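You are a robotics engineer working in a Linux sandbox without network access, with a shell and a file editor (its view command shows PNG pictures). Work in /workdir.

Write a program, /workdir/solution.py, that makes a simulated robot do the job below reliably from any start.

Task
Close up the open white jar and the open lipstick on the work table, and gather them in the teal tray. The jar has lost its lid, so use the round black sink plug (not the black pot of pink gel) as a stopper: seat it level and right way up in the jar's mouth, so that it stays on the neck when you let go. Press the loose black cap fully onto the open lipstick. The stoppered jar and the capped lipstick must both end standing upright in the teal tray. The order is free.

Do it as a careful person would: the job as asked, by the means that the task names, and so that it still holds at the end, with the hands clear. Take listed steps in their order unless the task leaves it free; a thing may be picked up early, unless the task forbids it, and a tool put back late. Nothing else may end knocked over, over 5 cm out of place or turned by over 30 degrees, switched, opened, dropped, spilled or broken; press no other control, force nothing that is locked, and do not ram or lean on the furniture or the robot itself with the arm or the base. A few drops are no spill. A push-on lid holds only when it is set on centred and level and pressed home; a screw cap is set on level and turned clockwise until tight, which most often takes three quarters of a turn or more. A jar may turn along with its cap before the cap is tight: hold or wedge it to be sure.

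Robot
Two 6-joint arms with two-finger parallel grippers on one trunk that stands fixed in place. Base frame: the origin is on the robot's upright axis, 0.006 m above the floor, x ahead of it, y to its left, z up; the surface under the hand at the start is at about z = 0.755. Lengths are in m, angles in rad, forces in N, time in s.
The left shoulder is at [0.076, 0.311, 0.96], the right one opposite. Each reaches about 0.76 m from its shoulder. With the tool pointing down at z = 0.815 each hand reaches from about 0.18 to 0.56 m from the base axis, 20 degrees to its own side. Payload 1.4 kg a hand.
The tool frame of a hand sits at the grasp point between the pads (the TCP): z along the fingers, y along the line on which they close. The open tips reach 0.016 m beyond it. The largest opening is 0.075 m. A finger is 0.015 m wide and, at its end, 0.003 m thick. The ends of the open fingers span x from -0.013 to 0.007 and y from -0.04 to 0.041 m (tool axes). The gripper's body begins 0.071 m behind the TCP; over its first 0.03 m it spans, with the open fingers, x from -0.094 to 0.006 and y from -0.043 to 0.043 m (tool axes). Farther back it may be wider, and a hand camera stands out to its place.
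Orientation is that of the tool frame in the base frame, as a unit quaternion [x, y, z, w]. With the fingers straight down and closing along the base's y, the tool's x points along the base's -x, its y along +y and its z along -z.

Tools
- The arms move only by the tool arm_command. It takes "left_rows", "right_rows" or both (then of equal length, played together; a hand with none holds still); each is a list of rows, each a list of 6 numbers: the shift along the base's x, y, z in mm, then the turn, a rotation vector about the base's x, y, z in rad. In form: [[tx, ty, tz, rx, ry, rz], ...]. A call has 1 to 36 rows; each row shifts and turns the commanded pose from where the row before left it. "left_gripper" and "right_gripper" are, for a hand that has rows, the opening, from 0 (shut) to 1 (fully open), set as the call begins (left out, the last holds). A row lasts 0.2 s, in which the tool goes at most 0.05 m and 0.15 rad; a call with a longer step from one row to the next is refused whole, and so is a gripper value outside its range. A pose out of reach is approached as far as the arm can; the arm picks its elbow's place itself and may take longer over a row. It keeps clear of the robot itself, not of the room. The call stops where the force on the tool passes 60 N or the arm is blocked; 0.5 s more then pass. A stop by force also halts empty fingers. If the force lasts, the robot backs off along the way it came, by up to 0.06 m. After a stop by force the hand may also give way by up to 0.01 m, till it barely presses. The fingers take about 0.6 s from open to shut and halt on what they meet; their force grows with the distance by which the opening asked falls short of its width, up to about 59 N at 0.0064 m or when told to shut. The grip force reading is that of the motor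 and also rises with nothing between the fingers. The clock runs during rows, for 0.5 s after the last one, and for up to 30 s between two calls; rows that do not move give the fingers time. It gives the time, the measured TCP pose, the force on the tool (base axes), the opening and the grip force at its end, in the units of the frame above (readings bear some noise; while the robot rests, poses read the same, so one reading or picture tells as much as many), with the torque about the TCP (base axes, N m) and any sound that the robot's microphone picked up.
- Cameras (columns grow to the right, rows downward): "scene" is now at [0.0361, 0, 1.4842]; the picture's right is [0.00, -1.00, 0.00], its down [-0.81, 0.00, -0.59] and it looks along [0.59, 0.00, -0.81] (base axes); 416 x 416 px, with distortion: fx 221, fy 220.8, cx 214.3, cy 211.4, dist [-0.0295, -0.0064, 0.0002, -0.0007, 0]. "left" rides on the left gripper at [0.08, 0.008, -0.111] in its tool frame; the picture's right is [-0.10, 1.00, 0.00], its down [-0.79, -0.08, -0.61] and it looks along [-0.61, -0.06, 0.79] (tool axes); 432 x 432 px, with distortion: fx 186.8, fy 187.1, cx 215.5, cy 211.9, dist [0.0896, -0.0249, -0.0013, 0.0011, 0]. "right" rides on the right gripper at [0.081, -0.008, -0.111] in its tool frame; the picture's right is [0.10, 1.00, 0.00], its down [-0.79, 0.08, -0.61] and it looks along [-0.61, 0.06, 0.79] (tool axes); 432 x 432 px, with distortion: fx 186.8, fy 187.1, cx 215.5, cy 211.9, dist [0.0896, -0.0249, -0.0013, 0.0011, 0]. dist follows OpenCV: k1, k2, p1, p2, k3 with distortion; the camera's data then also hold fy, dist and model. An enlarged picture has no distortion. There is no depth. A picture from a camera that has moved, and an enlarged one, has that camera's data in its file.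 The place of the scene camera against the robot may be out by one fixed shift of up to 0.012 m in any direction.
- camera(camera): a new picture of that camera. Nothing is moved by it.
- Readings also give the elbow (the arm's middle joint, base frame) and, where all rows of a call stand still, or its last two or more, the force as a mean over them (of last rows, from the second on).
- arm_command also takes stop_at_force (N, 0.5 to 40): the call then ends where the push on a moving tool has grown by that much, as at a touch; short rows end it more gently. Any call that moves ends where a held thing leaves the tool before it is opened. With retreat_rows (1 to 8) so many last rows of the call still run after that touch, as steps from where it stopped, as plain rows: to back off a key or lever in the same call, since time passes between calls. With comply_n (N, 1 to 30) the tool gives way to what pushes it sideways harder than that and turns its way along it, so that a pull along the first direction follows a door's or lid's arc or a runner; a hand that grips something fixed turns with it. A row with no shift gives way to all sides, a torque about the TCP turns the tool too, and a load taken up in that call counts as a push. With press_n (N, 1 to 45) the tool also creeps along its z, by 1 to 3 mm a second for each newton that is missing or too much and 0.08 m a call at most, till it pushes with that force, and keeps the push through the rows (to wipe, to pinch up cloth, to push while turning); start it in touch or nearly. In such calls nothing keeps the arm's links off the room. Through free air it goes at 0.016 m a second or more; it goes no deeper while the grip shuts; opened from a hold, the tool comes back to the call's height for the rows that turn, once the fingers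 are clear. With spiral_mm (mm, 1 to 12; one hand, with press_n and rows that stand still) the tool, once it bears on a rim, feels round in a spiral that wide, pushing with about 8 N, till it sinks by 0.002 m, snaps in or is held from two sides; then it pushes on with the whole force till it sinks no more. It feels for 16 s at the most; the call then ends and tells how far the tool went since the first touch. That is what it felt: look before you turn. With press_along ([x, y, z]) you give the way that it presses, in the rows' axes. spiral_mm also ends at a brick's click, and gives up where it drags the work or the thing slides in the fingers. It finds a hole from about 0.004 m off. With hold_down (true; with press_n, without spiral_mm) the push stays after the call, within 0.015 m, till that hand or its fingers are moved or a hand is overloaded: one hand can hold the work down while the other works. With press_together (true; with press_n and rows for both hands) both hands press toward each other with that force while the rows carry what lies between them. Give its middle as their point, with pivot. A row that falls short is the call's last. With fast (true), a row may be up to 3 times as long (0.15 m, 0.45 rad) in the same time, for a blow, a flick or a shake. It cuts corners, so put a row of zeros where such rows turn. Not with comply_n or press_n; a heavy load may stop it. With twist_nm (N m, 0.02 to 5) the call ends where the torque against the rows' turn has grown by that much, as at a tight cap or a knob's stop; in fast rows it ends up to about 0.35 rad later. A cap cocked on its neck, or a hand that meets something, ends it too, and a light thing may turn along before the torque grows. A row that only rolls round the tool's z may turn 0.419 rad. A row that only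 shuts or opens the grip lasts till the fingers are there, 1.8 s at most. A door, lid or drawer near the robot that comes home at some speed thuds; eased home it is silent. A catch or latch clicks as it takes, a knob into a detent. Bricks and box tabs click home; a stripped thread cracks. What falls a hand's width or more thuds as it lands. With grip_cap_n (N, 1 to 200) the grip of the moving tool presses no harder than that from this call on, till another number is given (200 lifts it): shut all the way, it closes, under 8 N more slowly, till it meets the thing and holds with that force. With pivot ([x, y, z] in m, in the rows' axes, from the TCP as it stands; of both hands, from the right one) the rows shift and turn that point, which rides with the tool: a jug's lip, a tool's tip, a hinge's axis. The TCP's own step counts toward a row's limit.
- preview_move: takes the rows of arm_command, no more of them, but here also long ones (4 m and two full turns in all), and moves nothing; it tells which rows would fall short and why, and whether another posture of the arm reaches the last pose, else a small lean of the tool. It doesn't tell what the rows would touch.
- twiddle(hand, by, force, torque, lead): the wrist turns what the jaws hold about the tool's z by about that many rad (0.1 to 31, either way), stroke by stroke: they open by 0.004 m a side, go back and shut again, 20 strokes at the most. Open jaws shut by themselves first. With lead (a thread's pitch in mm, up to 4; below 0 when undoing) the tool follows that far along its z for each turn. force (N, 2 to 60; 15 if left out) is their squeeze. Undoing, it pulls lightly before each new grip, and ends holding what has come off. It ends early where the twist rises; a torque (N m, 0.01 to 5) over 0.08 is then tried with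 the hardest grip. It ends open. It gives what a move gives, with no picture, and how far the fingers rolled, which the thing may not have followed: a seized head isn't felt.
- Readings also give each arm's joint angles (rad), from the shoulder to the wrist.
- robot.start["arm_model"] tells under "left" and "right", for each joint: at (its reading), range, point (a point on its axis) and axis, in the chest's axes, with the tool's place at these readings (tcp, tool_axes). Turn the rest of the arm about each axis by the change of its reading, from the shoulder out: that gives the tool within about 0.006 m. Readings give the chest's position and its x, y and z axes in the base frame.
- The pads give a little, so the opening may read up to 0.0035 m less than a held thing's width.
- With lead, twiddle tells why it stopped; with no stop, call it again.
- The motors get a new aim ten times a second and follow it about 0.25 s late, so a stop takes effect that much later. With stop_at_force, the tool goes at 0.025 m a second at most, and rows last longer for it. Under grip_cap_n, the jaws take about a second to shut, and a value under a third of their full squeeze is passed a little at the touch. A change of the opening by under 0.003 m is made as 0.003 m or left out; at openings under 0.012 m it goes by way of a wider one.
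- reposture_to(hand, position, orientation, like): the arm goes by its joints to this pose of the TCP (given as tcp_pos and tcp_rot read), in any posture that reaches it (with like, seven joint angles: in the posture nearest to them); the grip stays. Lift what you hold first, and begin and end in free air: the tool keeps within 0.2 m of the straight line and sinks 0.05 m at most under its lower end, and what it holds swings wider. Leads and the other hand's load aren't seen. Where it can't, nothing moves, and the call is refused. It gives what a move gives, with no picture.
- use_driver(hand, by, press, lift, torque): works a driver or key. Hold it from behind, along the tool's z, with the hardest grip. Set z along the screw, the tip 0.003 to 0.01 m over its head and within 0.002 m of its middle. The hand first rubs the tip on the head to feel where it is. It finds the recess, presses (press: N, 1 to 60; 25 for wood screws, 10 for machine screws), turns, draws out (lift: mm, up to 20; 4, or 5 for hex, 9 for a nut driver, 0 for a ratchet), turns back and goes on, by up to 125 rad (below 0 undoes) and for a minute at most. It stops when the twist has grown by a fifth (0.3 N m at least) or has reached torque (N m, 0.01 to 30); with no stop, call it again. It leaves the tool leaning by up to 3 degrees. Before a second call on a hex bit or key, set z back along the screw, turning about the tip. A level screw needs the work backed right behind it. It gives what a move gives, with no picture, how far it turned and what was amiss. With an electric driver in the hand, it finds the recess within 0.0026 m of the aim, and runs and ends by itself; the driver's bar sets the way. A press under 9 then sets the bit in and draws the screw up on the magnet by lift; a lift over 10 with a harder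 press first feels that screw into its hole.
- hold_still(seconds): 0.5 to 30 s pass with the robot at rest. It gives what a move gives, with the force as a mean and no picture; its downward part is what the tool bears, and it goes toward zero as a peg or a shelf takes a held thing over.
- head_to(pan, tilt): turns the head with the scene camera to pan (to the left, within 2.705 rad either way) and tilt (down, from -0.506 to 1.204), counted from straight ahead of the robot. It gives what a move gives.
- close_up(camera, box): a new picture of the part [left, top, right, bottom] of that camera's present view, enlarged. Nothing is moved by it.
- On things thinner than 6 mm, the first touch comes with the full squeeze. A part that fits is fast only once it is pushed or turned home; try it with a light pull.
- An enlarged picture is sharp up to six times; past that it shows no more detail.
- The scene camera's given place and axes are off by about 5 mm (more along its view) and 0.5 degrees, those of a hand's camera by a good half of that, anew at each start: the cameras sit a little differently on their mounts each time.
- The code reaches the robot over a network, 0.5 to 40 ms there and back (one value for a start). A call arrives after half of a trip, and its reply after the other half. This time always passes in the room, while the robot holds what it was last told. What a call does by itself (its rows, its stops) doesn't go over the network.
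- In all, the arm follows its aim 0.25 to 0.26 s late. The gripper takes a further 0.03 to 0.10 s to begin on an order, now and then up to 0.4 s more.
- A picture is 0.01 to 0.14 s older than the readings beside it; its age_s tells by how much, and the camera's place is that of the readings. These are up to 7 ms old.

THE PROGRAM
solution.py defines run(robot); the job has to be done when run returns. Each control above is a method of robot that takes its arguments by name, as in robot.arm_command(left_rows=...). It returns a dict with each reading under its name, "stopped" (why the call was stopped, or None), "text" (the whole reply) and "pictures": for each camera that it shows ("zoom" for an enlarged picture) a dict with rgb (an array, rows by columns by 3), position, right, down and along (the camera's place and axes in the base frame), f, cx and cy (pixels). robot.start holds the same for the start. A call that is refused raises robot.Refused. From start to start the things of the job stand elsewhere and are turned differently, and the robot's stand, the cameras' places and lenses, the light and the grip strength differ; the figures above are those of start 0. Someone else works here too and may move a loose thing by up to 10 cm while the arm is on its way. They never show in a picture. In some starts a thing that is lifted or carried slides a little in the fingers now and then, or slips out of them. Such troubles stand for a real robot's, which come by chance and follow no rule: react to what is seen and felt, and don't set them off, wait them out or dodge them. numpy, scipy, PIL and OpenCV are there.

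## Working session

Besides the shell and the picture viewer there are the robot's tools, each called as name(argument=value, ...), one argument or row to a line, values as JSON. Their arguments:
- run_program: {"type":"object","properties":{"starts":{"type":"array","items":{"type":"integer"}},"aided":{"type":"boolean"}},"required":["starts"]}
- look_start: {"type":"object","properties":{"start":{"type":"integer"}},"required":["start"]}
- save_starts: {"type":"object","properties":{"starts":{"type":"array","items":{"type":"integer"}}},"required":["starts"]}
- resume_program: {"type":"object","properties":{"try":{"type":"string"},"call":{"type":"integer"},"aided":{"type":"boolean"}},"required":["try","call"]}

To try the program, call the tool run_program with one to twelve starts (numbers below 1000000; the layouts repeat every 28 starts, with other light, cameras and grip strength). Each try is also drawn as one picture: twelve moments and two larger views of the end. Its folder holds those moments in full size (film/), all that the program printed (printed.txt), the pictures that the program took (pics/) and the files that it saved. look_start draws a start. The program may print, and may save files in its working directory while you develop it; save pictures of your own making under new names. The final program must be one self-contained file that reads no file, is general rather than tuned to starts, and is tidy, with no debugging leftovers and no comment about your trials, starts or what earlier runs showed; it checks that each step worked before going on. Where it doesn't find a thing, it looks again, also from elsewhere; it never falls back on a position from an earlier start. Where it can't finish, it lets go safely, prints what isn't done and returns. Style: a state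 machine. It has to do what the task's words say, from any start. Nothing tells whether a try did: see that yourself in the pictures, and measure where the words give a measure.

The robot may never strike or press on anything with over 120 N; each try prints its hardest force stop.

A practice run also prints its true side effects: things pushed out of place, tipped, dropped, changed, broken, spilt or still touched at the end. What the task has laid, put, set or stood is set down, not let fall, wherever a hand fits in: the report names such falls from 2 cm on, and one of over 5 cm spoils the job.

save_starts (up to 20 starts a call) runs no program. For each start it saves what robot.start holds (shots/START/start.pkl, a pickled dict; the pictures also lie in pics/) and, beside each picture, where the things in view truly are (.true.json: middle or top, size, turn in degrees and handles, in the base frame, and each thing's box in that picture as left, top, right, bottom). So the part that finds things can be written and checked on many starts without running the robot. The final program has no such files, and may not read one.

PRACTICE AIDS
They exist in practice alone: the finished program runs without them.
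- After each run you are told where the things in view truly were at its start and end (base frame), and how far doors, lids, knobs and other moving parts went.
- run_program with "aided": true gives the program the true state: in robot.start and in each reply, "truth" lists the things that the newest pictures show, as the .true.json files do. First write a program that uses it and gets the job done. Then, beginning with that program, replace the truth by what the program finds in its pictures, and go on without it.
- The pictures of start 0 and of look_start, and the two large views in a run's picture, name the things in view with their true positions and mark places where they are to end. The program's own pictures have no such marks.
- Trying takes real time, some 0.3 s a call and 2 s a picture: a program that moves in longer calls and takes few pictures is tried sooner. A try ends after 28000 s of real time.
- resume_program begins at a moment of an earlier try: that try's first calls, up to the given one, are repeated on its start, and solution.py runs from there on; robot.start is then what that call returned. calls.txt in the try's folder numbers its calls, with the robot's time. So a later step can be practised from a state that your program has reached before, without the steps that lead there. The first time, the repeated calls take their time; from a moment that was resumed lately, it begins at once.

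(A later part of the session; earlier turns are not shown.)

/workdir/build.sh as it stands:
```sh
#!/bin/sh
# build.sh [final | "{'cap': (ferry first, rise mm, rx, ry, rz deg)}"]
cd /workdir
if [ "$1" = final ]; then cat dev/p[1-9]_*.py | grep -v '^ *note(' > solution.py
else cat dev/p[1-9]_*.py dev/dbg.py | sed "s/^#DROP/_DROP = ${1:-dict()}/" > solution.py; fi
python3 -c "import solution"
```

```bash
cd /workdir && cat dev/p3_*.py; cat dev/dbg.py; cat n.sh
```

```text
# -------------------------------------------------------------------------------------- vision

def tones(rgb):
    """Logarithms of brightness, of red over green and of green over blue."""
    log = np.log(np.asarray(rgb, np.float32) + 10)
    return np.stack([log.max(axis=-1), log[..., 0] - log[..., 1], log[..., 1] - log[..., 2]], axis=-1)


def ramp(x, zero, one):
    return np.clip((x - zero) / (one - zero), 0, 1)


# How much a pixel looks like each colour, from its tones relative to those of the table.
# The lipstick's black and gold mirror the tray, so both may have a teal tint.
COLOURS = {
    "wood": lambda v, r, y: ramp(np.maximum(abs(r), abs(y)), 0.2, 0.1) * ramp(v, -0.8, -0.6),
    "black": lambda v, r, y: (ramp(v, -0.55, -0.95) * ramp(r, 0.5, 0.25) * ramp(y, 0.6, 0.3)
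                              * np.maximum(ramp(r, -0.7, -0.5), ramp(v, -1.15, -1.5))),
    "gold": lambda v, r, y: ramp(y - 0.45 * np.minimum(r, 0), 0.2, 0.55) * ramp(r, 0.7, 0.45),
    "red": lambda v, r, y: ramp(r, 0.4, 0.7) * ramp(y, 0.3, 0.0),
    "navy": lambda v, r, y: (ramp(r + y - 0.45 * ramp(v, -0.8, -1.3), -0.45, -0.8)
                             * ramp(y - r, 0.3, 0.1) * ramp(v, -0.1, -0.4)),
    "teal": lambda v, r, y: ramp(r, -0.35, -0.6) * ramp(y - r, -0.1, 0.1) * ramp(y, 0.2, 0.0),
    "hollow": lambda v, r, y: ramp(v, -0.15, -0.55) * ramp(r + y, 0.1, -0.1) * ramp(r + y, -1.0, -0.75),
    "bright": lambda v, r, y: ramp(v, -0.6, -0.3) * ramp(r + y, -0.1, -0.25) * ramp(r, -0.5, -0.35),
}


def table_tone(rgb, expected=None):
    """The tones of the wooden table top in a picture."""
    t = tones(rgb[::4, ::4]).reshape(-1, 3)
    if expected is None:
        wood = (t[:, 1] + t[:, 2] > 0.1) & (t[:, 1] < 0.55) & (t[:, 1] > -0.15) & (t[:, 2] < 0.7)
        wood &= t[:, 0] > np.percentile(t[:, 0], 90) - 0.45
    else:
        wood = (np.abs(t[:, 1:] - expected[1:]).max(axis=1) < 0.15) & (t[:, 0] > expected[0] - 0.9)
    if wood.mean() < 0.04:
        return np.median(t, axis=0) if expected is None else expected
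    return np.median(t[wood], axis=0)


def slack(across=0.0, height=0.0, tilt=0.0, yaw=0.0):
    """How far a pose may be off, from mm and degrees."""
    return np.maximum(np.r_[across * MM, across * MM, height * MM, tilt * DEG, tilt * DEG, yaw * DEG], 1e-6)


class Body:
    """A shape at a pose, and how well the pictures bear that out."""

    def __init__(self, shape, pose, doubt=None):
        self.shape, self.pose = shape, pose
        self.doubt = doubt          # None: only hides other things, and is not fitted
        self.match = 0.0            # agreement of the colours, 0 to 1
        self.support = 0.0          # share of the outline that lies on edges

    @property
    def middle(self):
        return self.pose.apply(self.shape.middle)

    @property
    def points(self):
        return self.pose.apply(self.shape.points)

    @property
    def score(self):
        return self.match * self.support

    @property
    def evident(self):
        """Whether a thing that was expected here is borne out; the poorer the colours, the more edges it takes."""
        return self.support > np.interp(self.match, [0.1, 0.2, 1.0], [0.85, 0.51, 0.35])

    def within(self, across, height, tilt, yaw):
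        """Set the doubt, in mm and degrees. A round thing that stands upright shows no turn."""
        self.doubt = slack(across, height, tilt, yaw if self.shape.period or self.pose.lying else 0)
        return self

    def parts_seen_from(self, eye):
        """The parts from back to front, in the colours that they show from there.

        Seen at a low angle, the uppermost face of the lipstick's case shines, and the jar's mouth is not dark.
        Close up, a side of the cap that is barely in view mirrors the table and has no edge to go by.
        The jar's side takes on the table's tint unless it lies facing the lamps."""
        eye = self.pose.inverse().apply(eye)
        parts = sorted(self.shape.parts, key=lambda part: -abs(part[1][:, 2].mean() - eye[2]))
        faces = []      # colour, normal, and the angles between which it shows that colour
        if self.shape in (CAP, CAPPED) or self.shape is LIPSTICK and self.pose.lying:
            faces.append(("gloss", np.round(self.pose.R[2]), -90, 35))
        if self.shape is CAP and norm(eye) < 0.45:
            faces += [("mirror", turn(UP * angle)[0], 1, 17) for angle in COMPASS[::6]]
        for colour, normal, low, high in faces:
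            heights = self.shape.points @ normal
            face = self.shape.points[heights > heights.max() - MM]
            if low * DEG < elevation(eye - face.mean(axis=0), normal) < high * DEG:
                parts.append((colour, face))
        if self.shape is JAR:
            if elevation(eye - UP * JAR.height, UP) < 30 * DEG:
                parts = [part for part in parts if part[0] != "hollow"]
            if self.pose.lying:
                parts = [("bright" if colour == "white" else colour, points) for colour, points in parts]
        return parts

    def distances(self, points):
        local = self.pose.inverse().apply(points)
        if self.shape.period is None:
            local = np.c_[np.hypot(local[:, 0], local[:, 1]), np.zeros(len(local)), local[:, 2]]
        local, low, high = local[:, None], self.shape.boxes[:, 0], self.shape.boxes[:, 1]
        return np.linalg.norm(local - np.clip(local, low, high), axis=2).min(axis=1)


class View:
    """An undistorted picture. The camera sits at `mount` on whatever has the pose `pose`."""

    def __init__(self, picture, pose, mount, doubt, table=None):
        self.rgb = np.asarray(picture["rgb"], np.float32)
        self.f, self.centre = picture["f"], np.array([picture["cx"], picture["cy"]])
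        self.size = self.rgb.shape[0]
        self.pose, self.mount, self.doubt = pose, mount, doubt
        self.table = table_tone(self.rgb, table)
        self._tones = tones(cv2.GaussianBlur(self.rgb, (0, 0), 0.6)) - self.table
        self._maps = {}

    @property
    def camera(self):
        return self.pose @ self.mount

    def project(self, points):
        local = self.camera.inverse().apply(points)
        return local[..., :2] / np.maximum(local[..., 2:], 0.01) * self.f + self.centre

    def ray(self, pixel):
        return self.camera.R @ np.r_[(pixel - self.centre) / self.f, 1]

    def on_level(self, pixel, z):
        ray, origin = self.ray(pixel), self.camera.p
        return origin + ray * (z - origin[2]) / min(ray[2], -0.05)

    def scale(self, point):
        """Pixels per metre at a point."""
        return self.f / max(self.camera.inverse().apply(point)[2], 0.01)

    def colour(self, name):
        if name not in self._maps:
            self._maps[name] = COLOURS[name](*np.moveaxis(self._tones, -1, 0)).astype(np.float32)
        return self._maps[name]


def layers(view, bodies):
    """(body, colour, outline in space, outline in the picture) of all parts, back to front."""
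    result = []
    for body in bodies:
        for colour, points in body.parts_seen_from(view.camera.p):
            points = body.pose.apply(points)
            pixels = view.project(points)
            hull = cv2.convexHull(pixels.astype(np.float32), returnPoints=False)[:, 0]
            result.append((body, colour, points[hull], pixels[hull]))
    return result


def paint(parts, size, origin=0, zoom=1.0):
    """A picture of which part is in front at each pixel; len(parts) where there is none."""
    image = np.full((size[1], size[0]), len(parts), np.uint8)
    for index, (_, _, _, pixels) in enumerate(parts):
        corners = (pixels + 0.5) * zoom - 0.5 - origin
        cv2.fillConvexPoly(image, np.round(corners * 16).astype(np.int32), index, shift=4)
    return image


def slide(view, body, reach, scene=None):
    """Slide a body's colour template up to `reach` pixels; return the best match and its shift."""
    parts = layers(view, scene or [body])
    own = np.vstack([pixels for owner, _, _, pixels in parts if owner is body])
    zoom = 1 / max(1, round(view.scale(body.middle) * MM))
    band = max(2, round(3 * MM * view.scale(body.middle) * zoom))
    low = np.floor(own.min(axis=0) * zoom).astype(int) - band - 1
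    size = np.ceil(own.max(axis=0) * zoom).astype(int) + band + 2 - low
    reach = int(reach * zoom) + 1
    if size.max() > 3 * view.size:
        return 0.0, np.zeros(2)
    labels = paint(parts, size, low, zoom)
    first = [owner for owner, *_ in parts].index(body)
    window = np.float32([[1, 0, reach - low[0]], [0, 1, reach - low[1]]])
    disc = cv2.getStructuringElement(cv2.MORPH_ELLIPSE, (2 * band + 1, 2 * band + 1))
    score = 1.0
    for mark in body.shape.marks:
        inside = np.float32([owner is body and colour == mark for owner, colour, *_ in parts] + [0])[labels]
        telling = np.float32([colour not in (mark, "chrome", "gloss", "mirror") and (owner is body or index < first)
                              for index, (owner, colour, *_) in enumerate(parts)] + [1])[labels]
        around = cv2.dilate(inside, disc) * telling
        if inside.sum() < 8 or around.sum() < 8:
            continue
        seen = cv2.resize(view.colour(mark), None, fx=zoom, fy=zoom, interpolation=cv2.INTER_AREA)
        seen = cv2.warpAffine(seen, window, tuple(int(n) for n in size + 2 * reach), flags=cv2.INTER_NEAREST,
                              borderValue=0.4)
        contrast = cv2.matchTemplate(seen, inside / inside.sum() - around / around.sum(), cv2.TM_CCORR)
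        score = score * np.maximum(contrast, 1e-4) ** (0.5 if len(body.shape.marks) > 1 else 1)
    if np.isscalar(score):
        return 0.0, np.zeros(2)
    _, best, _, place = cv2.minMaxLoc(score)
    return best, (np.array(place) - reach) / zoom


class Edges:
    """Points on a body's visible outline in one view, and the edges that lie across each."""

    STEP = 0.5      # pixels between samples across the outline
    KEEP = 4        # edges kept for each point
    BLURRED = {"red": "gold", "gloss": "black"}     # borders that reflections make unreliable
    ALONE = {"black": 0.3, "teal": 1.0}             # how surely a colour does not go on beyond the outline

    def __init__(self, view, body, parts, labels, reach):
        self.view, self.body = view, body
        colours = np.array([colour for _, colour, *_ in parts] + ["none"])
        spacing = np.clip(view.scale(body.middle) * 0.8 * MM, 1.5, 5.0)
        rows = [self._trace(index, part, colours, labels, spacing, reach)
                for index, part in enumerate(parts) if part[0] is body and part[1] != "mirror"]
        points, self.pixels, self.normals, self.offsets, self.strengths = (np.concatenate(x) for x in zip(*rows))
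        self.local = body.pose.inverse().apply(points)

    def _trace(self, index, part, colours, labels, spacing, reach):
        _, colour, corners, outline = part
        sides = np.roll(outline, -1, axis=0) - outline
        lengths = np.linalg.norm(sides, axis=1) + 1e-9
        ends = np.cumsum(lengths)
        at = np.arange(spacing / 2, ends[-1], spacing)
        side = np.searchsorted(ends, at)
        share = 1 - (ends[side] - at) / lengths[side]
        points = corners[side] + (np.roll(corners, -1, axis=0) - corners)[side] * share[:, None]
        normals = sides[side, ::-1] * [1, -1] / lengths[side, None]
        pixels = self.view.project(points)

        def label(distance):
            x, y = np.clip(np.round(pixels + normals * distance).astype(int), 0, self.view.size - 1).T
            return labels[y, x]

        outer = label(2.0)
        keep = (label(-1.0) == index) & (colours[outer] != colour) & ((outer < index) | (colours[outer] == "none"))
        keep &= colours[outer] != self.BLURRED.get(colour)
        keep &= ((pixels > 3) & (pixels < self.view.size - 4)).all(axis=1)
        return (points[keep], pixels[keep], normals[keep], *self._search(colour, pixels[keep], normals[keep], reach))

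    def _search(self, colour, pixels, normals, reach):
        if not len(pixels):
            return np.zeros((2, 0, self.KEEP))
        along = np.arange(-reach - 3, reach + 3.01, self.STEP)
        line = pixels[:, None] + normals[:, None] * along[None, :, None]
        beside = (normals[:, ::-1] * [1, -1])[:, None]
        profile = np.mean([cv2.remap(self.view.rgb, (line + beside * k).astype(np.float32), None, cv2.INTER_LINEAR,
                                     borderMode=cv2.BORDER_REPLICATE) for k in (-1, 0, 1)], axis=0)
        profile = cv2.GaussianBlur(profile, (5, 1), 0.9)
        change = np.linalg.norm(np.gradient(profile, self.STEP, axis=1), axis=2)
        before, here, after = change[:, 3:-5], change[:, 4:-4], change[:, 5:-3]
        sharpness = here - 0.5 * np.minimum(change[:, :-8], change[:, 8:])
        peaks = (here >= before) & (here > after)
        strength = ramp(sharpness / (profile[:, 4:-4].max(axis=2) + 20), 0.02, 0.2) * peaks
        if colour in COLOURS:
            like = COLOURS[colour](*np.moveaxis(tones(profile) - self.view.table, -1, 0))
            if colour in ("black", "navy", "hollow"):
                light = np.log(profile.sum(axis=2) + 30)
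                strength *= ramp(light[:, 5:-3] - light[:, 3:-5], -0.03, 0.03)
            beyond = like[:, 8:]
            if colour == "teal":        # a glint on the tray's rim is not the tray's end
                beyond = np.maximum.accumulate(beyond[:, ::-1], axis=1)[:, ::-1]
            strength *= (0.15 + 0.85 * like[:, :-8]) * (1 - self.ALONE.get(colour, 0.85) * beyond)
        bend = np.minimum(before - 2 * here + after, -1e-6)
        offset = along[4:-4] + self.STEP * np.clip((before - after) / (2 * bend), -0.5, 0.5)
        best = np.argsort(-strength, axis=1)[:, :self.KEEP]
        return np.take_along_axis(offset, best, 1), np.take_along_axis(strength, best, 1)

    def misses(self, width):
        """For each point: pixels to its likeliest edge, and how far that edge is trusted."""
        moved = ((self.view.project(self.body.pose.apply(self.local)) - self.pixels) * self.normals).sum(axis=1)
        gaps = self.offsets - moved[:, None]
        likelihood = self.strengths * np.exp(-0.5 * (gaps / width) ** 2)
        rows, best = np.arange(len(gaps)), likelihood.argmax(axis=1)
        return gaps[rows, best], likelihood[rows, best] / (likelihood[rows, best] + 0.15)

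    def slopes(self):
        """How each point moves across the outline with a step of the body, and with one of the view."""
        camera, points = self.view.camera, self.body.pose.apply(self.local)
        local = camera.inverse().apply(points)
        depth = local[:, 2:]
        pull = np.c_[self.normals, -(self.normals * local[:, :2]).sum(axis=1, keepdims=True) / depth]
        pull = pull * self.view.f / depth @ camera.R.T
        return (np.c_[pull, np.cross(points - self.body.pose.p, pull)],
                -np.c_[pull, np.cross(points - self.view.pose.p, pull)])

    @property
    def support(self):
        gaps, trust = self.misses(1.5)
        limit = max(1.0, 0.3 * MM * self.view.scale(self.body.middle))
        return float(np.mean((np.abs(gaps) < limit) & (trust > 0.15))) if len(gaps) >= 12 else 0.0


def fit(views, bodies, reach=2.5 * MM):
    """Adjust bodies (listed back to front) and views, each within its doubt, until outlines lie on edges.

    Returns the final Edges by (view, body)."""
    fitted = [body for body in bodies if body.doubt is not None]
    nodes = fitted + views
    priors = [node.pose for node in nodes]
    stiffness = np.concatenate([node.doubt for node in nodes]) ** -2.0
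    slot = {node: np.arange(6 * i, 6 * i + 6) for i, node in enumerate(nodes)}
    for share in (1.0, 0.6, 0.3, 0.12, 0.05):
        traced, widths = {}, {}
        for view in views:
            parts = layers(view, bodies)
            labels = paint(parts, (view.size, view.size))
            for body in fitted:
                widths[view, body] = max(0.7, 0.7 * share * reach * view.scale(body.middle))
                traced[view, body] = Edges(view, body, parts, labels, int(2.5 * widths[view, body]) + 2)
        for _ in range(4):
            normal = np.diag(stiffness)
            pull = stiffness * np.concatenate([node.pose.step_to(prior) for node, prior in zip(nodes, priors)])
            for (view, body), edges in traced.items():
                gaps, trust = edges.misses(widths[view, body])
                slopes, slots = np.hstack(edges.slopes()), np.r_[slot[body], slot[view]]
                noise = np.hypot(1.5 * widths[view, body], 0.5 * MM * view.scale(body.middle))
                weighted = slopes.T * trust / noise ** 2
                normal[np.ix_(slots, slots)] += weighted @ slopes
                pull[slots] += weighted @ gaps
            step = np.linalg.solve(normal, pull)
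            for node in nodes:
                node.pose = node.pose.stepped(step[slot[node]])
    for body in fitted:
        body.support = traced[views[0], body].support
        body.match = slide(views[0], body, 0, bodies)[0]
    return traced


def best_fit(view, scene, body, guesses, reach):
    """Fit a body from each guess, first within a wide reach, and keep the best result. The first guess is favoured."""
    results = []
    for body.pose in guesses:
        if reach:
            fit([view], scene, reach)
        fit([view], scene)
        rank = body.match ** 0.5 * body.support ** 3 * (1 if results else 1.3)
        results.append((rank, body.pose, body.match, body.support))
        if body.match > 0.5 and body.support > 0.92:
            break
    _, body.pose, body.match, body.support = max(results, key=lambda result: result[0])


def sweep(view, shape, tilt, level, cells=3):
    """Search a whole view for a shape that rests at this tilt and level; best first."""
    found = []
    for cell in itertools.product(range(cells), repeat=2):
        pixel = (np.array(cell) + 0.5) * view.size / cells
        trials = []
        for pose in shape.resting(tilt):
            body = Body(shape, pose.raised(level))
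            body.pose = body.pose.shifted(view.on_level(pixel, body.middle[2]) - body.middle)
            body.match, shift = slide(view, body, view.size / cells / 2)
            body.pose = body.pose.shifted(view.on_level(pixel + shift, body.middle[2]) - body.middle)
            trials.append(body)
        found.append(max(trials, key=lambda body: body.match))
    return sorted(found, key=lambda body: -body.match)




# ---- development only
import pickle, time, traceback
np.set_printoptions(precision=1, suppress=True, linewidth=200)
_S = dict(truth={}, n=0, t=0, log=[])
_NAMES = {'lipstick': 'lip', 'lipstick cap': 'cap', 'plug': 'plug', 'nail remover jar': 'jar', 'sorting tray': 'tray'}
_OUT = []
def note(*a):
    _OUT.append('%3d ' % _S['n'] + ' '.join('%.2f' % x if isinstance(x, float) else str(x) for x in a))
_print = print
def print(*a): note('PRINT', *a); _print('[%d]' % _S['n'], *a)
class _Spy:
    def __init__(s, r): s.r = r; s.start = r.start; s.Refused = r.Refused
    def __getattr__(s, name):
        def call(**kw):
            r = getattr(s.r, name)(**kw); _S['n'] += 1; _S['t'] = r.get('time_s', _S['t']); ch = []
            for t in r.get('truth', []):
                n = _NAMES.get(t['name'])
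                if n:
                    v = (*np.round(np.array(t['centre'])*1000).astype(int).tolist(), int(t['yaw']), t['tilt'])
                    if _S['truth'].get(n) != v: ch.append('%s %d %d %d y%d t%d' % (n, *v))
                    _S['truth'][n] = v
            if ch: note('   true', ' | '.join(ch))
            if r.get('heard') or r.get('stopped'): note('   HEARD', r.get('heard'), 'STOP', r.get('stopped'), r.get('left_gripper_width'), r.get('right_gripper_width'))
            return r
        return call
_fit = fit
def fit(views, bodies, reach=2.5*MM):
    pack = lambda p: (p.p.copy(), p.R.copy())
    e = dict(n=_S['n'], reach=reach, views=[(v.id, pack(v.pose), pack(v.mount), v.doubt) for v in views], truth=dict(_S['truth']),
             bodies=[(b.shape.name, pack(b.pose), b.doubt, abs(b.shape.points[0, 1])*2) for b in bodies])
    r = _fit(views, bodies, reach); e['out'] = [(pack(b.pose), b.match, b.support) for b in bodies]; _S['log'].append(e)
    _S['last'] = ' '.join('%s m%.2f s%.2f' % (b.shape.name[:6], b.match, b.support) for b in bodies if b.doubt is not None)
    return r
_best = best_fit
def best_fit(view, scene, body, guesses, reach):
    _best(view, scene, body, guesses, reach); _S['last'] = '%s m%.2f s%.2f' % (body.shape.name[:6], body.match, body.support)
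def _wrap(cls, name, after):
    f = getattr(cls, name)
    def g(self, *a, **k):
        pre = [(x.error.copy(), x.held and x.held.pose) for x in a if isinstance(x, Arm)]
        try: r = f(self, *a, **k)
        except Setback: note(name, 'FAILED', _S.get('last')); raise
        after(self, r, pre, *a); return r
    g.__name__ = name; setattr(cls, name, g)
_U = np.repeat([1000, 1/DEG], 3)
def _z(s, r, pre, *a): r.id = _S['n']; _S.setdefault('pics', {})[r.id] = dict(jpg=cv2.imencode('.png', r.rgb.astype(np.uint8))[1], f=r.f, cx=r.centre[0], cy=r.centre[1], tone=s.tone, cam=a[0])
_wrap(Table, 'zoom', _z)
_wrap(Table, 'sight', lambda s, r, pre, arm, *a: note('sight', arm.side, _S['last'], 'err', arm.error*_U, 'd', (arm.error-pre[0][0])*_U))
_wrap(Table, 'sight_load', lambda s, r, pre, arm: note('load', _S['last'], 'w', arm.width*1000, 'd', pre[0][1].step_to(arm.held.pose)*_U, 'tilt', arm.load.tilt/DEG))
_wrap(Table, 'sight_pair', lambda s, r, pre, arm, *a: note('pair', _S['last'], 'd', pre[0][1].step_to(arm.held.pose)*_U))
_wrap(Table, 'calibrate', lambda s, r, pre, arm: note('calib', _S['last'], arm.mount.p*1000))
_wrap(Table, 'confirm', lambda s, r, pre, *a: note('confirm', _S['last'], r and (r.pose.p*1000, round(r.pose.yaw/DEG), round(r.pose.tilt/DEG))))
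def _e(s, r, pre, table, *a):
    o = [(round(np.arctan2(-p.R[0, 1], p.R[1, 1])/DEG), round(-np.arcsin(p.R[2, 0])/DEG), round(table.clearance(p, s.opening, [s.shape, s.onto][:i+1])*1000)) for i, p in enumerate((s.arm.pose if s.arm.held else table.things[s.shape].pose @ s.hold, table.pose_of(s.onto) @ s.place @ s.hold))]
    note('ERRAND', s.shape.name, 'to', s.onto.name if s.onto else 'table%d' % round(s.place.tilt/DEG), s.arm.side, o)
    if s.post: note('post', s.post.p*1000, round(heading_of(s.post.R)/DEG))
_wrap(Errand, '__init__', _e)
for _n in ('survey', 'approach', 'take', 'carry', 'thread_cap', 'press_cap', 'set_down', 'lift', 'put_aside', 'let_go', 'recover'):
    _wrap(Job, _n, lambda s, r, pre, _n=_n: note('==', _n, 'over', _S['t']))
_DROP = {}
#DROP
_ferry = Job.ferry
def _f(s, place):
    a = s.arm; d = _DROP.pop(a.held.shape.name, None)
    if d:
        note('SABOTAGE', d)
        if d[0]: _ferry(s, place)
        a.step(np.r_[0, 0, d[1]*MM, 0, 0, 0]); a.step(np.r_[0, 0, 0, np.radians(d[2:])])
        s.robot.arm_command(**{a.side+'_rows': [[0]*6]*2, a.side+'_gripper': 1.0})
        s.robot.arm_command(**{a.side+'_rows': [[0, 0, 30, 0, 0, 0]]*3})
        a.grip(0)
    _ferry(s, place)
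Job.ferry = _f
def run(robot):
    try: Job(_Spy(robot)).run()
    except Exception: print(traceback.format_exc()[-300:])
    _print('cpu %.0f' % time.process_time(), _S['truth'])
    open('notes.txt', 'w').write('\n'.join(_OUT)+'\n'); pickle.dump((_S['log'], _S.get('pics')), open('log.pkl', 'wb'))
#!/bin/sh
# n.sh RUN from to [grep pattern]
awk -v a=$2 -v b=$3 '$1>=a && $1<=b' /workdir/runs/$1/notes.txt | grep -E "${4:-.}" | sed 's/  */ /g; s/\[ /[/g; s/array//' | cut -c1-150
```

```bash
cd /workdir && ./build.sh final && wc -l solution.py && awk 'length>120' solution.py; grep -n "note\|SABOT\|truth" solution.py; cp solution.py dev/final_v2a.txt
```

```text
1520 solution.py
```

run_program(
  starts=[1119,1120,1121,1122,1123,1124,1125,1126,1127],
)

```text
start 1119: the program ran to its end; ended at 392 s after 489 calls; force stops 0; side effects: basin drain plug tipped; picture: runs/048_start1119/film.png
truly, at the start (base frame, m): lipstick middle [0.566, 0.194, 0.789], turned 87.0 degrees; nail remover jar middle [0.517, -0.052, 0.796], turned 80.0 degrees; teal sorting tray top [0.371, 0.026, 0.76], turned -90.0 degrees; plug middle [0.45, -0.26, 0.77], turned 70.0 degrees; lipstick cap middle [0.483, 0.124, 0.778], turned 86.0 degrees; sorting tray middle [0.371, 0.026, 0.766], turned -90.0 degrees; bare tip bar middle [0.627, 0.181, 0.765], turned 86.0 degrees; painted tip bar middle [0.634, 0.295, 0.765], turned 80.0 degrees; used tip bar middle [0.62, 0.066, 0.765], turned 92.0 degrees; bare tip bar middle [0.672, 0.178, 0.765], turned 89.0 degrees; painted tip bar middle [0.679, 0.293, 0.765], turned 83.0 degrees; used tip bar middle [0.665, 0.063, 0.765], turned 95.0 degrees; settled polish bottle middle [0.617, -0.144, 0.793], turned -94.0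 degrees; filled resin mould middle [0.633, -0.055, 0.763], turned 94.0 degrees; gel brush middle [0.729, 0.169, 0.762], turned 90.0 degrees; settled polish bottle middle [0.614, -0.194, 0.793], turned -94.0 degrees
truly, at the end (base frame, m): lipstick middle [0.371, 0.068, 0.793], turned 61.0 degrees; nail remover jar middle [0.371, 0.001, 0.8], turned 91.0 degrees; teal sorting tray top [0.371, 0.026, 0.76], turned -90.0 degrees; plug middle [0.508, -0.215, 0.772], turned -98.0 degrees
truly, parts that move: remover tin lid turns from 0 (shut) to 105 (open) degrees: -0 at the start, -0 to -0 on the way, -0 at the end; electric nail file switch slides from 0 (shut) to 12 (open) mm: 0 at the start, 0 to 0 on the way, 0 at the end
approach: the plug is not where it was
carry: the plug slipped out of the fingers
choose: cannot find the plug
choose: cannot find the plug
choose: cannot find the plug
not done: the plug is not seated on the jar

start 1120: the program ran to its end; ended at 226 s after 351 calls; force stops 0; side effects: none; picture: runs/048_start1120/film.png
truly, at the start (base frame, m): lipstick middle [0.433, 0.224, 0.787], turned 86.0 degrees; nail remover jar middle [0.5, -0.078, 0.794], turned 0.0 degrees; teal sorting tray top [0.369, 0.025, 0.758], turned 73.0 degrees; plug middle [0.409, -0.215, 0.768], turned -96.0 degrees; sorting tray middle [0.369, 0.025, 0.764], turned 73.0 degrees; settled polish bottle middle [0.565, -0.151, 0.791], turned -95.0 degrees; settled polish bottle middle [0.569, -0.101, 0.791], turned -95.0 degrees; settled polish bottle middle [0.561, -0.2, 0.791], turned -95.0 degrees; filled resin mould middle [0.586, -0.012, 0.761], turned 93.0 degrees; lipstick cap middle [0.44, 0.17, 0.776], turned 85.0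 degrees; badge blank middle [0.561, -0.336, 0.758], turned -95.0 degrees; remover tin lid middle [0.662, -0.188, 0.779], turned to -0.0 degrees (shut 0.0, open 105.0); used tip bar middle [0.576, 0.109, 0.763], turned 91.0 degrees; polish remover tin middle [0.663, -0.188, 0.764], turned -95.0 degrees; electric nail file switch middle [0.671, -0.039, 0.783], slid to 0.0 (shut 0.0, open 0.012); painted tip bar middle [0.594, 0.339, 0.763], turned 79.0 degrees
truly, at the end (base frame, m): lipstick middle [0.381, 0.067, 0.791], turned 58.0 degrees; nail remover jar middle [0.362, 0.0, 0.798], turned 6.0 degrees; teal sorting tray top [0.369, 0.026, 0.758], turned 73.0 degrees; plug middle [0.362, 0.0, 0.852], turned -67.0 degrees; silver ring middle [0.547, -0.51, 0.758], turned 85.0 degrees; badge blank middle [0.555, -0.411, 0.758], turned -95.0 degrees; silver bangle middle [0.541, -0.585, 0.76], turned 85.0 degrees; badge blank middle [0.561, -0.336, 0.758], turned -95.0 degrees; steel cuff middle [0.535, -0.66, 0.764], turned 85.0 degrees
truly, parts that move: remover tin lid turns from 0 (shut) to 105 (open) degrees: -0 at the start, -0 to -0 on the way, -0 at the end; electric nail file switch slides from 0 (shut) to 12 (open) mm: 0 at the start, 0 to 0 on the way, 0 at the end
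done

start 1121: the program ran to its end; ended at 319 s after 390 calls; force stops 0; side effects: none; picture: runs/048_start1121/film.png
truly, at the start (base frame, m): lipstick middle [0.478, 0.034, 0.788], turned 129.0 degrees; nail remover jar middle [0.481, -0.127, 0.795], turned 6.0 degrees; teal sorting tray top [0.324, -0.007, 0.758], turned -132.0 degrees; plug middle [0.304, -0.162, 0.768], turned -119.0 degrees; sorting tray middle [0.324, -0.007, 0.765], turned -132.0 degrees; settled polish bottle middle [0.539, -0.17, 0.792], turned -97.0 degrees; settled polish bottle middle [0.534, -0.219, 0.792], turned -97.0 degrees; settled polish bottle middle [0.545, -0.12, 0.792], turned -97.0 degrees; filled resin mould middle [0.566, -0.032, 0.762], turned 91.0 degrees; badge blank middle [0.528, -0.355, 0.759], turned -97.0 degrees; lipstick cap middle [0.427, 0.156, 0.777], turned 83.0 degrees; remover tin lid middle [0.634, -0.211, 0.779], turned to -0.0 degrees (shut 0.0, open 105.0); polish remover tin middle [0.635, -0.211, 0.765], turned -97.0 degrees; painted tip bar middle [0.587, 0.318, 0.764], turned 77.0 degrees; electric nail file switch middle [0.649, -0.062, 0.783], slid to 0.0 (shut 0.0, open 0.012); used tip bar middle [0.56, 0.09, 0.764], turned 89.0 degrees
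truly, at the end (base frame, m): lipstick middle [0.296, -0.037, 0.792], turned 121.0 degrees; nail remover jar middle [0.343, 0.015, 0.799], turned 50.0 degrees; teal sorting tray top [0.325, -0.006, 0.758], turned -132.0 degrees; plug middle [0.342, 0.014, 0.852], turned -100.0 degrees; silver ring middle [0.508, -0.529, 0.759], turned 83.0 degrees; badge blank middle [0.519, -0.429, 0.759], turned -97.0 degrees; silver bangle middle [0.499, -0.603, 0.761], turned 83.0 degrees; badge blank middle [0.528, -0.355, 0.759], turned -97.0 degrees; steel cuff middle [0.49, -0.678, 0.765], turned 83.0 degrees; badge blank middle [0.537, -0.28, 0.759], turned -97.0 degrees; settled polish bottle middle [0.534, -0.219, 0.792], turned -97.0 degrees
truly, parts that move: remover tin lid turns from 0 (shut) to 105 (open) degrees: -0 at the start, -0 to -0 on the way, -0 at the end; electric nail file switch slides from 0 (shut) to 12 (open) mm: 0 at the start, 0 to 0 on the way, 0 at the end
approach: the jar is not where it was
carry: the right arm was stopped: stopped in row 9 (right hand): the held thing left the tool; the commanded pose is now the measured one
put_aside: the jar does not go down into its place
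put_aside: the jar does not go down into its place
put_aside: the jar does not go down into its place
done

start 1122: the program ran to its end; ended at 203 s after 286 calls; force stops 0; side effects: none; picture: runs/048_start1122/film.png
truly, at the start (base frame, m): lipstick middle [0.36, 0.157, 0.784], turned -19.0 degrees; nail remover jar middle [0.485, -0.045, 0.791], turned -9.0 degrees; teal sorting tray top [0.35, 0.028, 0.754], turned 6.0 degrees; plug middle [0.38, -0.12, 0.764], turned -36.0 degrees; lipstick cap middle [0.416, 0.192, 0.773], turned 97.0 degrees; sorting tray middle [0.35, 0.028, 0.761], turned 6.0 degrees; used tip bar middle [0.561, 0.16, 0.76], turned 103.0 degrees; settled polish bottle middle [0.603, -0.097, 0.788], turned -83.0 degrees; settled polish bottle middle [0.596, -0.047, 0.788], turned -83.0 degrees; settled polish bottle middle [0.609, -0.147, 0.788], turned -83.0 degrees; bare tip bar middle [0.547, 0.274, 0.76], turned 97.0 degrees; used tip bar middle [0.606, 0.165, 0.76], turned 106.0 degrees; filled resin mould middle [0.595, 0.043, 0.758], turned 105.0 degrees; badge blank middle [0.626, -0.205, 0.755], turned -83.0 degrees; bare tip bar middle [0.592, 0.279, 0.76], turned 100.0 degrees; painted tip bar middle [0.533, 0.388, 0.76], turned 91.0 degrees
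truly, at the end (base frame, m): lipstick middle [0.308, 0.024, 0.788], turned -54.0 degrees; nail remover jar middle [0.377, 0.033, 0.795], turned 7.0 degrees; teal sorting tray top [0.35, 0.028, 0.754], turned 6.0 degrees; plug middle [0.377, 0.033, 0.848], turned -14.0 degrees; painted tip bar middle [0.533, 0.388, 0.76], turned 91.0 degrees; painted tip bar middle [0.577, 0.393, 0.76], turned 94.0 degrees; bare tip bar middle [0.547, 0.274, 0.76], turned 97.0 degrees
truly, parts that move: remover tin lid turns from 0 (shut) to 105 (open) degrees: -0 at the start, -0 to -0 on the way, -0 at the end; electric nail file switch slides from 0 (shut) to 12 (open) mm: 0 at the start, 0 to 0 on the way, 0 at the end
done

start 1123: the program ran to its end; ended at 216 s after 292 calls; force stops 0; side effects: none; picture: runs/048_start1123/film.png
truly, at the start (base frame, m): lipstick middle [0.507, 0.194, 0.799], turned 12.0 degrees; nail remover jar middle [0.524, -0.029, 0.806], turned 176.0 degrees; teal sorting tray top [0.383, 0.081, 0.769], turned -61.0 degrees; plug middle [0.486, -0.111, 0.779], turned 3.0 degrees; sorting tray middle [0.383, 0.081, 0.776], turned -61.0 degrees; settled polish bottle middle [0.622, -0.061, 0.803], turned -84.0 degrees; settled polish bottle middle [0.627, -0.111, 0.803], turned -84.0 degrees; settled polish bottle middle [0.616, -0.011, 0.803], turned -84.0 degrees; badge blank middle [0.644, -0.169, 0.77], turned -84.0 degrees; lipstick cap middle [0.438, 0.23, 0.788], turned 96.0 degrees; filled resin mould middle [0.616, 0.079, 0.773], turned 104.0 degrees; painted tip bar middle [0.558, 0.425, 0.775], turned 90.0 degrees; badge blank middle [0.652, -0.244, 0.77], turned -84.0 degrees
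truly, at the end (base frame, m): lipstick middle [0.362, 0.119, 0.803], turned -30.0 degrees; nail remover jar middle [0.398, 0.061, 0.81], turned -138.0 degrees; teal sorting tray top [0.383, 0.081, 0.769], turned -61.0 degrees; plug middle [0.398, 0.061, 0.863], turned 16.0 degrees; painted tip bar middle [0.558, 0.425, 0.775], turned 90.0 degrees; lipstick cap middle [0.362, 0.119, 0.822], turned 59.0 degrees; painted tip bar middle [0.602, 0.43, 0.775], turned 93.0 degrees; bare tip bar middle [0.57, 0.31, 0.775], turned 96.0 degrees
truly, parts that move: electric nail file switch slides from 0 (shut) to 12 (open) mm: 0 at the start, 0 to 0 on the way, 0 at the end; remover tin lid turns from 0 (shut) to 105 (open) degrees: -0 at the start, -0 to -0 on the way, -0 at the end
done

start 1124: the program ran to its end; ended at 215 s after 288 calls; force stops 0; side effects: none; picture: runs/048_start1124/film.png
truly, at the start (base frame, m): lipstick middle [0.511, 0.036, 0.789], turned -112.0 degrees; nail remover jar middle [0.467, -0.081, 0.796], turned -160.0 degrees; teal sorting tray top [0.31, -0.053, 0.76], turned -80.0 degrees; plug middle [0.434, -0.185, 0.77], turned -45.0 degrees; sorting tray middle [0.31, -0.053, 0.766], turned -80.0 degrees; settled polish bottle middle [0.547, -0.174, 0.793], turned -95.0 degrees; settled polish bottle middle [0.542, -0.224, 0.793], turned -95.0 degrees; settled polish bottle middle [0.551, -0.124, 0.793], turned -95.0 degrees; badge blank middle [0.546, -0.284, 0.76], turned -95.0 degrees; filled resin mould middle [0.57, -0.036, 0.763], turned 93.0 degrees; lipstick cap middle [0.426, 0.149, 0.778], turned 85.0 degrees; badge blank middle [0.539, -0.359, 0.76], turned -95.0 degrees; painted tip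 bar middle [0.582, 0.315, 0.765], turned 79.0 degrees; remover tin lid middle [0.642, -0.213, 0.781], turned to -0.0 degrees (shut 0.0, open 105.0); polish remover tin middle [0.643, -0.213, 0.766], turned -95.0 degrees; electric nail file switch middle [0.654, -0.063, 0.785], slid to 0.0 (shut 0.0, open 0.012)
truly, at the end (base frame, m): lipstick middle [0.301, -0.011, 0.793], turned -141.0 degrees; nail remover jar middle [0.315, -0.079, 0.8], turned -137.0 degrees; teal sorting tray top [0.31, -0.054, 0.76], turned -80.0 degrees; plug middle [0.314, -0.079, 0.854], turned -19.0 degrees; silver ring middle [0.523, -0.533, 0.76], turned 85.0 degrees; badge blank middle [0.532, -0.434, 0.76], turned -95.0 degrees; silver bangle middle [0.516, -0.608, 0.762], turned 85.0 degrees; badge blank middle [0.539, -0.359, 0.76], turned -95.0 degrees; steel cuff middle [0.509, -0.683, 0.766], turned 85.0 degrees
truly, parts that move: remover tin lid turns from 0 (shut) to 105 (open) degrees: -0 at the start, -0 to -0 on the way, -0 at the end; electric nail file switch slides from 0 (shut) to 12 (open) mm: 0 at the start, 0 to 0 on the way, 0 at the end
done

start 1125: the program ran to its end; ended at 222 s after 298 calls; force stops 0; side effects: none; picture: runs/048_start1125/film.png
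truly, at the start (base frame, m): lipstick middle [0.486, 0.23, 0.8], turned -11.0 degrees; nail remover jar middle [0.459, -0.088, 0.807], turned -173.0 degrees; teal sorting tray top [0.337, -0.005, 0.771], turned 62.0 degrees; plug middle [0.379, -0.26, 0.781], turned -22.0 degrees; sorting tray middle [0.337, -0.005, 0.777], turned 62.0 degrees; settled polish bottle middle [0.563, -0.161, 0.804], turned -95.0 degrees; settled polish bottle middle [0.559, -0.21, 0.804], turned -95.0 degrees; settled polish bottle middle [0.568, -0.111, 0.804], turned -95.0 degrees; filled resin mould middle [0.586, -0.022, 0.774], turned 93.0 degrees; badge blank middle [0.556, -0.346, 0.771], turned -95.0 degrees; lipstick cap middle [0.442, 0.162, 0.789], turned 85.0 degrees; remover tin lid middle [0.659, -0.2, 0.792], turned to -0.0 degrees (shut 0.0, open 105.0); polish remover tin middle [0.66, -0.2, 0.777], turned -95.0 degrees; used tip bar middle [0.577, 0.099, 0.776], turned 91.0 degrees; electric nail file switch middle [0.67, -0.05, 0.796], slid to 0.0 (shut 0.0, open 0.012); painted tip bar middle [0.598, 0.328, 0.776], turned 79.0 degrees
truly, at the end (base frame, m): lipstick middle [0.356, 0.033, 0.804], turned -44.0 degrees; nail remover jar middle [0.324, -0.027, 0.811], turned -159.0 degrees; teal sorting tray top [0.337, -0.005, 0.771], turned 62.0 degrees; plug middle [0.324, -0.027, 0.865], turned 11.0 degrees; silver ring middle [0.54, -0.52, 0.771], turned 85.0 degrees; badge blank middle [0.549, -0.42, 0.771], turned -95.0 degrees; silver bangle middle [0.533, -0.595, 0.773], turned 85.0 degrees; badge blank middle [0.556, -0.346, 0.771], turned -95.0 degrees
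truly, parts that move: remover tin lid turns from 0 (shut) to 105 (open) degrees: -0 at the start, -0 to -0 on the way, -0 at the end; electric nail file switch slides from 0 (shut) to 12 (open) mm: 0 at the start, 0 to 0 on the way, 0 at the end
done

start 1126: the program ran to its end; ended at 228 s after 341 calls; force stops 0; side effects: none; picture: runs/048_start1126/film.png
truly, at the start (base frame, m): lipstick middle [0.384, 0.107, 0.801], turned 134.0 degrees; nail remover jar middle [0.478, -0.063, 0.808], turned -66.0 degrees; teal sorting tray top [0.336, -0.026, 0.771], turned -95.0 degrees; plug middle [0.406, -0.201, 0.782], turned 78.0 degrees; sorting tray middle [0.336, -0.026, 0.778], turned -95.0 degrees; settled polish bottle middle [0.566, -0.167, 0.805], turned -97.0 degrees; settled polish bottle middle [0.56, -0.217, 0.805], turned -97.0 degrees; settled polish bottle middle [0.572, -0.117, 0.805], turned -97.0 degrees; badge blank middle [0.563, -0.277, 0.772], turned -97.0 degrees; filled resin mould middle [0.593, -0.029, 0.775], turned 91.0 degrees; badge blank middle [0.554, -0.352, 0.772], turned -97.0 degrees; lipstick cap middle [0.454, 0.159, 0.79], turned 83.0 degrees; remover tin lid middle [0.661, -0.209, 0.792], turned to -0.0 degrees (shut 0.0, open 105.0); polish remover tin middle [0.662, -0.209, 0.778], turned -97.0 degrees; badge blank middle [0.545, -0.426, 0.772], turned -97.0 degrees; used tip bar middle [0.588, 0.092, 0.777], turned 89.0 degrees
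truly, at the end (base frame, m): lipstick middle [0.341, 0.017, 0.805], turned 130.0 degrees; nail remover jar middle [0.335, -0.05, 0.812], turned -54.0 degrees; teal sorting tray top [0.337, -0.026, 0.771], turned -95.0 degrees; plug middle [0.334, -0.05, 0.866], turned 104.0 degrees; badge blank middle [0.545, -0.426, 0.772], turned -97.0 degrees; silver bangle middle [0.524, -0.6, 0.774], turned 83.0 degrees; badge blank middle [0.554, -0.352, 0.772], turned -97.0 degrees; steel cuff middle [0.516, -0.674, 0.778], turned 83.0 degrees
truly, parts that move: remover tin lid turns from 0 (shut) to 105 (open) degrees: -0 at the start, -0 to -0 on the way, -0 at the end; electric nail file switch slides from 0 (shut) to 12 (open) mm: 0 at the start, 0 to 0 on the way, 0 at the end
done

start 1127: the program ran to its end; ended at 183 s after 254 calls; force stops 0; side effects: none; picture: runs/048_start1127/film.png
truly, at the start (base frame, m): lipstick middle [0.39, 0.167, 0.79], turned 145.0 degrees; nail remover jar middle [0.526, -0.107, 0.797], turned -90.0 degrees; teal sorting tray top [0.39, 0.007, 0.76], turned 96.0 degrees; plug middle [0.411, -0.204, 0.77], turned 16.0 degrees; sorting tray middle [0.39, 0.007, 0.767], turned 96.0 degrees; settled polish bottle middle [0.602, -0.123, 0.794], turned -86.0 degrees; settled polish bottle middle [0.606, -0.173, 0.794], turned -86.0 degrees; settled polish bottle middle [0.598, -0.073, 0.794], turned -86.0 degrees; badge blank middle [0.62, -0.232, 0.761], turned -86.0 degrees; painted tip bar middle [0.556, 0.365, 0.766], turned 88.0 degrees; lipstick cap middle [0.43, 0.175, 0.779], turned 94.0 degrees; filled resin mould middle [0.602, 0.017, 0.764], turned 102.0 degrees; badge blank middle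 [0.625, -0.307, 0.761], turned -86.0 degrees; painted tip bar middle [0.601, 0.368, 0.766], turned 91.0 degrees
truly, at the end (base frame, m): lipstick middle [0.388, 0.049, 0.794], turned 142.0 degrees; nail remover jar middle [0.392, -0.018, 0.801], turned -83.0 degrees; teal sorting tray top [0.391, 0.008, 0.76], turned 96.0 degrees; plug middle [0.391, -0.018, 0.854], turned 36.0 degrees; painted tip bar middle [0.556, 0.365, 0.766], turned 88.0 degrees
truly, parts that move: electric nail file switch slides from 0 (shut) to 12 (open) mm: 0 at the start, 0 to 0 on the way, 0 at the end; remover tin lid turns from 0 (shut) to 105 (open) degrees: -0 at the start, -0 to -0 on the way, -0 at the end
done
```

View /workdir/runs/048_start1119/film.png

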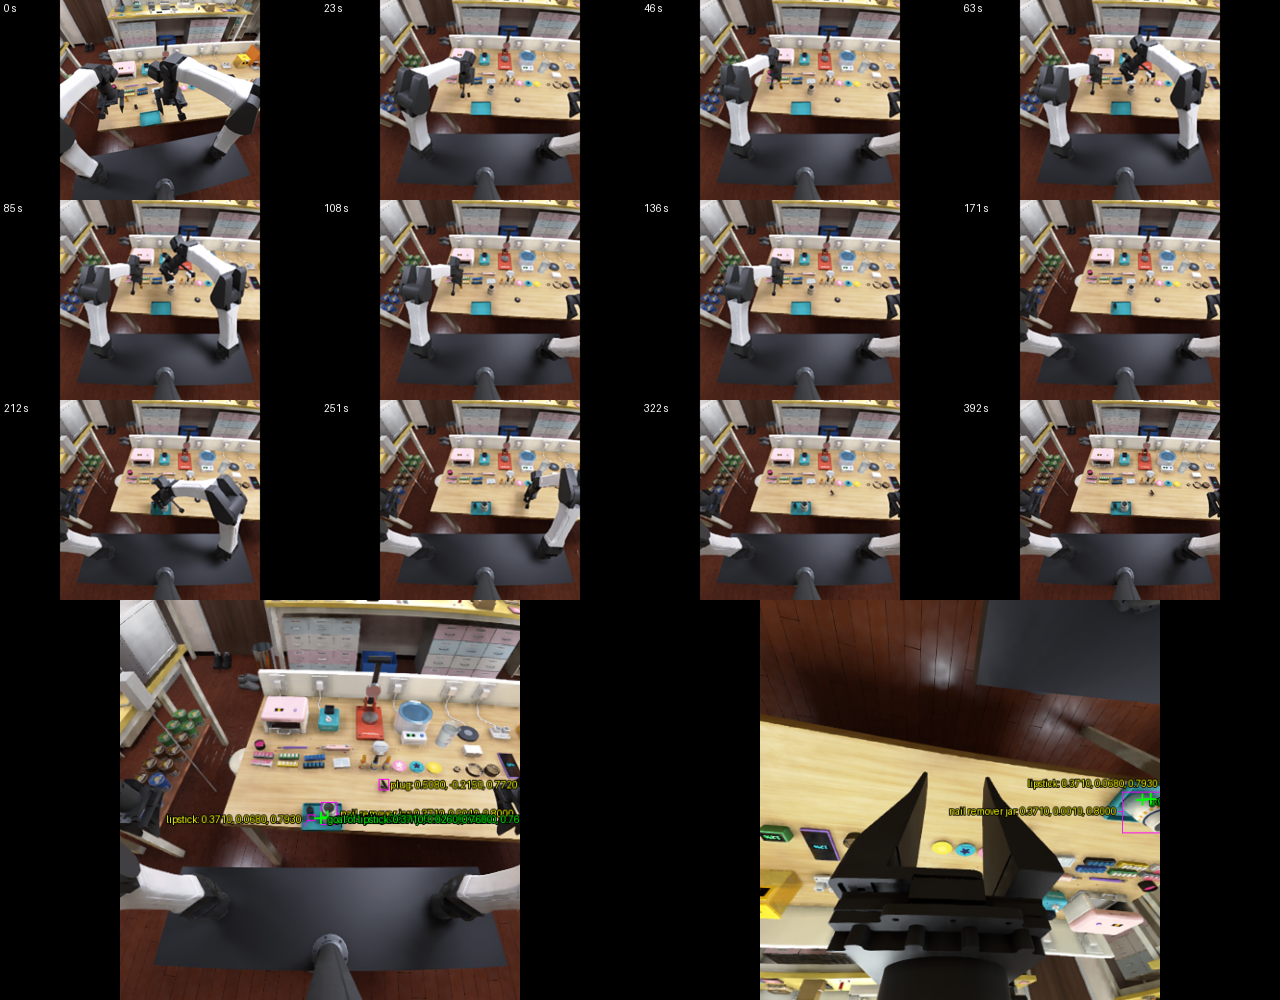

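```bash
cd /workdir && ls runs/048_start1119 runs/048_start1119/pics | head -30; grep -n "" runs/048_start1119/calls.txt | sed -n '1,5p'; wc -l runs/048_start1119/calls.txt; cat runs/048_start1119/printed.txt
```

```text
runs/048_start1119:
calls.txt
film
film.png
pics
printed.txt
solution.py

runs/048_start1119/pics:
000_left.json
000_left.png
000_right.json
000_right.png
000_scene.json
000_scene.png
005_scene.json
005_scene.png
006_zoom.json
006_zoom.png
007_zoom.json
007_zoom.png
008_zoom.json
008_zoom.png
009_zoom.json
009_zoom.png
010_zoom.json
010_zoom.png
011_zoom.json
011_zoom.png
012_zoom.json
1:1 2.8 s arm_command
2:2 6.1 s arm_command
3:3 7.3 s head_to
4:4 7.3 s camera
5:5 7.4 s close_up
489 runs/048_start1119/calls.txt
approach: the plug is not where it was
carry: the plug slipped out of the fingers
choose: cannot find the plug
choose: cannot find the plug
choose: cannot find the plug
not done: the plug is not seated on the jar
```

```bash
cd /workdir && sed -n '290,380p' runs/048_start1119/calls.txt | awk '{printf "%s:%s:%s  ", $1, $2, substr($4,1,5)} END {print ""}'; ls runs/048_start1119/pics | grep png | tr '\n' ' ' | sed 's/_zoom.png//g' | cut -c1-1500; cat runs/048_start1119/pics/006_zoom.json | head -c 600
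```

```text
290:185.1:close  291:187.3:arm_c  292:188.6:arm_c  293:189.3:arm_c  294:190.1:arm_c  295:190.8:arm_c  296:191.6:arm_c  297:192.6:arm_c  298:192.6:close  299:193.9:arm_c  300:197.1:arm_c  301:197.1:close  302:197.2:close  303:198.4:arm_c  304:199.2:arm_c  305:199.2:close  306:200.3:arm_c  307:200.3:close  308:201.4:arm_c  309:201.4:close  310:202.3:arm_c  311:202.3:close  312:203.2:arm_c  313:203.9:arm_c  314:204.7:arm_c  315:205.4:arm_c  316:206.2:arm_c  317:206.9:arm_c  318:207.7:arm_c  319:208.4:arm_c  320:208.5:close  321:209.5:arm_c  322:210.5:arm_c  323:212.4:arm_c  324:214.0:arm_c  325:218.1:arm_c  326:218.2:close  327:218.3:close  328:218.4:close  329:218.5:close  330:220.5:arm_c  331:224.5:arm_c  332:225.8:arm_c  333:225.9:close  334:227.1:arm_c  335:227.1:close  336:228.0:arm_c  337:228.9:arm_c  338:230.9:arm_c  339:232.2:arm_c  340:235.2:arm_c  341:235.2:close  342:235.4:close  343:235.5:close  344:235.6:close  345:235.7:close  346:235.8:close  347:235.8:close  348:235.9:close  349:236.1:close  350:237.9:arm_c  351:241.5:arm_c  352:242.8:arm_c  353:242.9:close  354:244.1:arm_c  355:244.1:close  356:245.5:arm_c  357:245.6:close  358:246.4:arm_c  359:246.4:close  360:249.5:arm_c  361:250.3:arm_c  362:251.0:arm_c  363:251.8:arm_c  364:252.5:arm_c  365:253.3:arm_c  366:254.2:arm_c  367:254.3:close  368:256.7:arm_c  369:260.8:arm_c  370:261.8:arm_c  371:262.7:arm_c  372:264.6:arm_c  373:268.0:arm_c  374:268.0:close  375:268.2:close  376:268.3:close  377:268.4:close  378:268.5:close  379:268.6:close  380:268.6:close  
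000_left.png 000_right.png 000_scene.png 005_scene.png 006 007 008 009 010 011 012 013 014 015 017 018 019 020 021 022 026 028 032 036 041 051 054 055 062 063 064 065 067 068 070 071 072 073 075 076 078 079 082 083 085 086 088 089 091 092 094 095 097 098 101 102 104 105 107 108 110 111 113 114 116 117 120 121 123 124 126 127 129 130 132 133 143 144 147 148 150 151 153 154 156 157 159 160 162 163 166 167 169 170 172 173 175 176 178 179 181 182 185 186 188 189 191 192 194 195 197 198 200 201 204 205 207 208 210 211 213 214 216 217 219 220 223 224 226 227 229 230 258 259 266 270 271 273 275 278 280 289 296 297 298 299 303 305 307 310 312 317 326 329 330 333 336 338 340 349 356 357 358 359 364 366 372 373 374 375 376 377 378 379 380 385 387 389 391 400 408 409 410 411 412 413 414 415 416 417 418 419 420 421 422 423 424 426 427 428 429 433 434 435 436 438 440 441 442 443 444 445 446 447 448 449 450 451 452 453 454 455 457 458 459 460 463 464 465 466 469 470 471 472 473 474 475 476 477 478 479 480 481 482 483 484 485 488 489 490 491 494 495 496 497 500 501 502 503 504 505 506 507 508 509 510 511 512 513 514 515 516 519 520 521 522 525 526 527 528 
{"position": [0.028, -0.0, 1.4757], "right": [-0.0001, -1.0, 0.0], "down": [-0.8685, 0.0001, -0.4957], "along": [0.4957, 0.0, -0.8685], "f": 1145.1, "cx": 209.3, "cy": 204.8, "age_s": 0.052}
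```

```bash
cd /workdir && cat > dev/mont.py <<'E'
import sys, cv2, numpy as np, glob
run=sys.argv[1]; ims=[]
for n in sys.argv[2:]:
    f=glob.glob(f'/workdir/runs/{run}/pics/{int(n):03d}_*.png')[0]
    im=cv2.resize(cv2.imread(f),(320,320),interpolation=cv2.INTER_AREA); cv2.putText(im,n,(4,16),0,0.55,(0,255,0),2); ims.append(im)
while len(ims)%4: ims.append(ims[0]*0)
cv2.imwrite('/tmp/m.png',np.vstack([np.hstack(ims[i:i+4]) for i in range(0,len(ims),4)]))
E
python3 dev/mont.py 048_start1119 364 366 385 387 389 391 400 408 409 412 413 414
```

```text
(no output)
```

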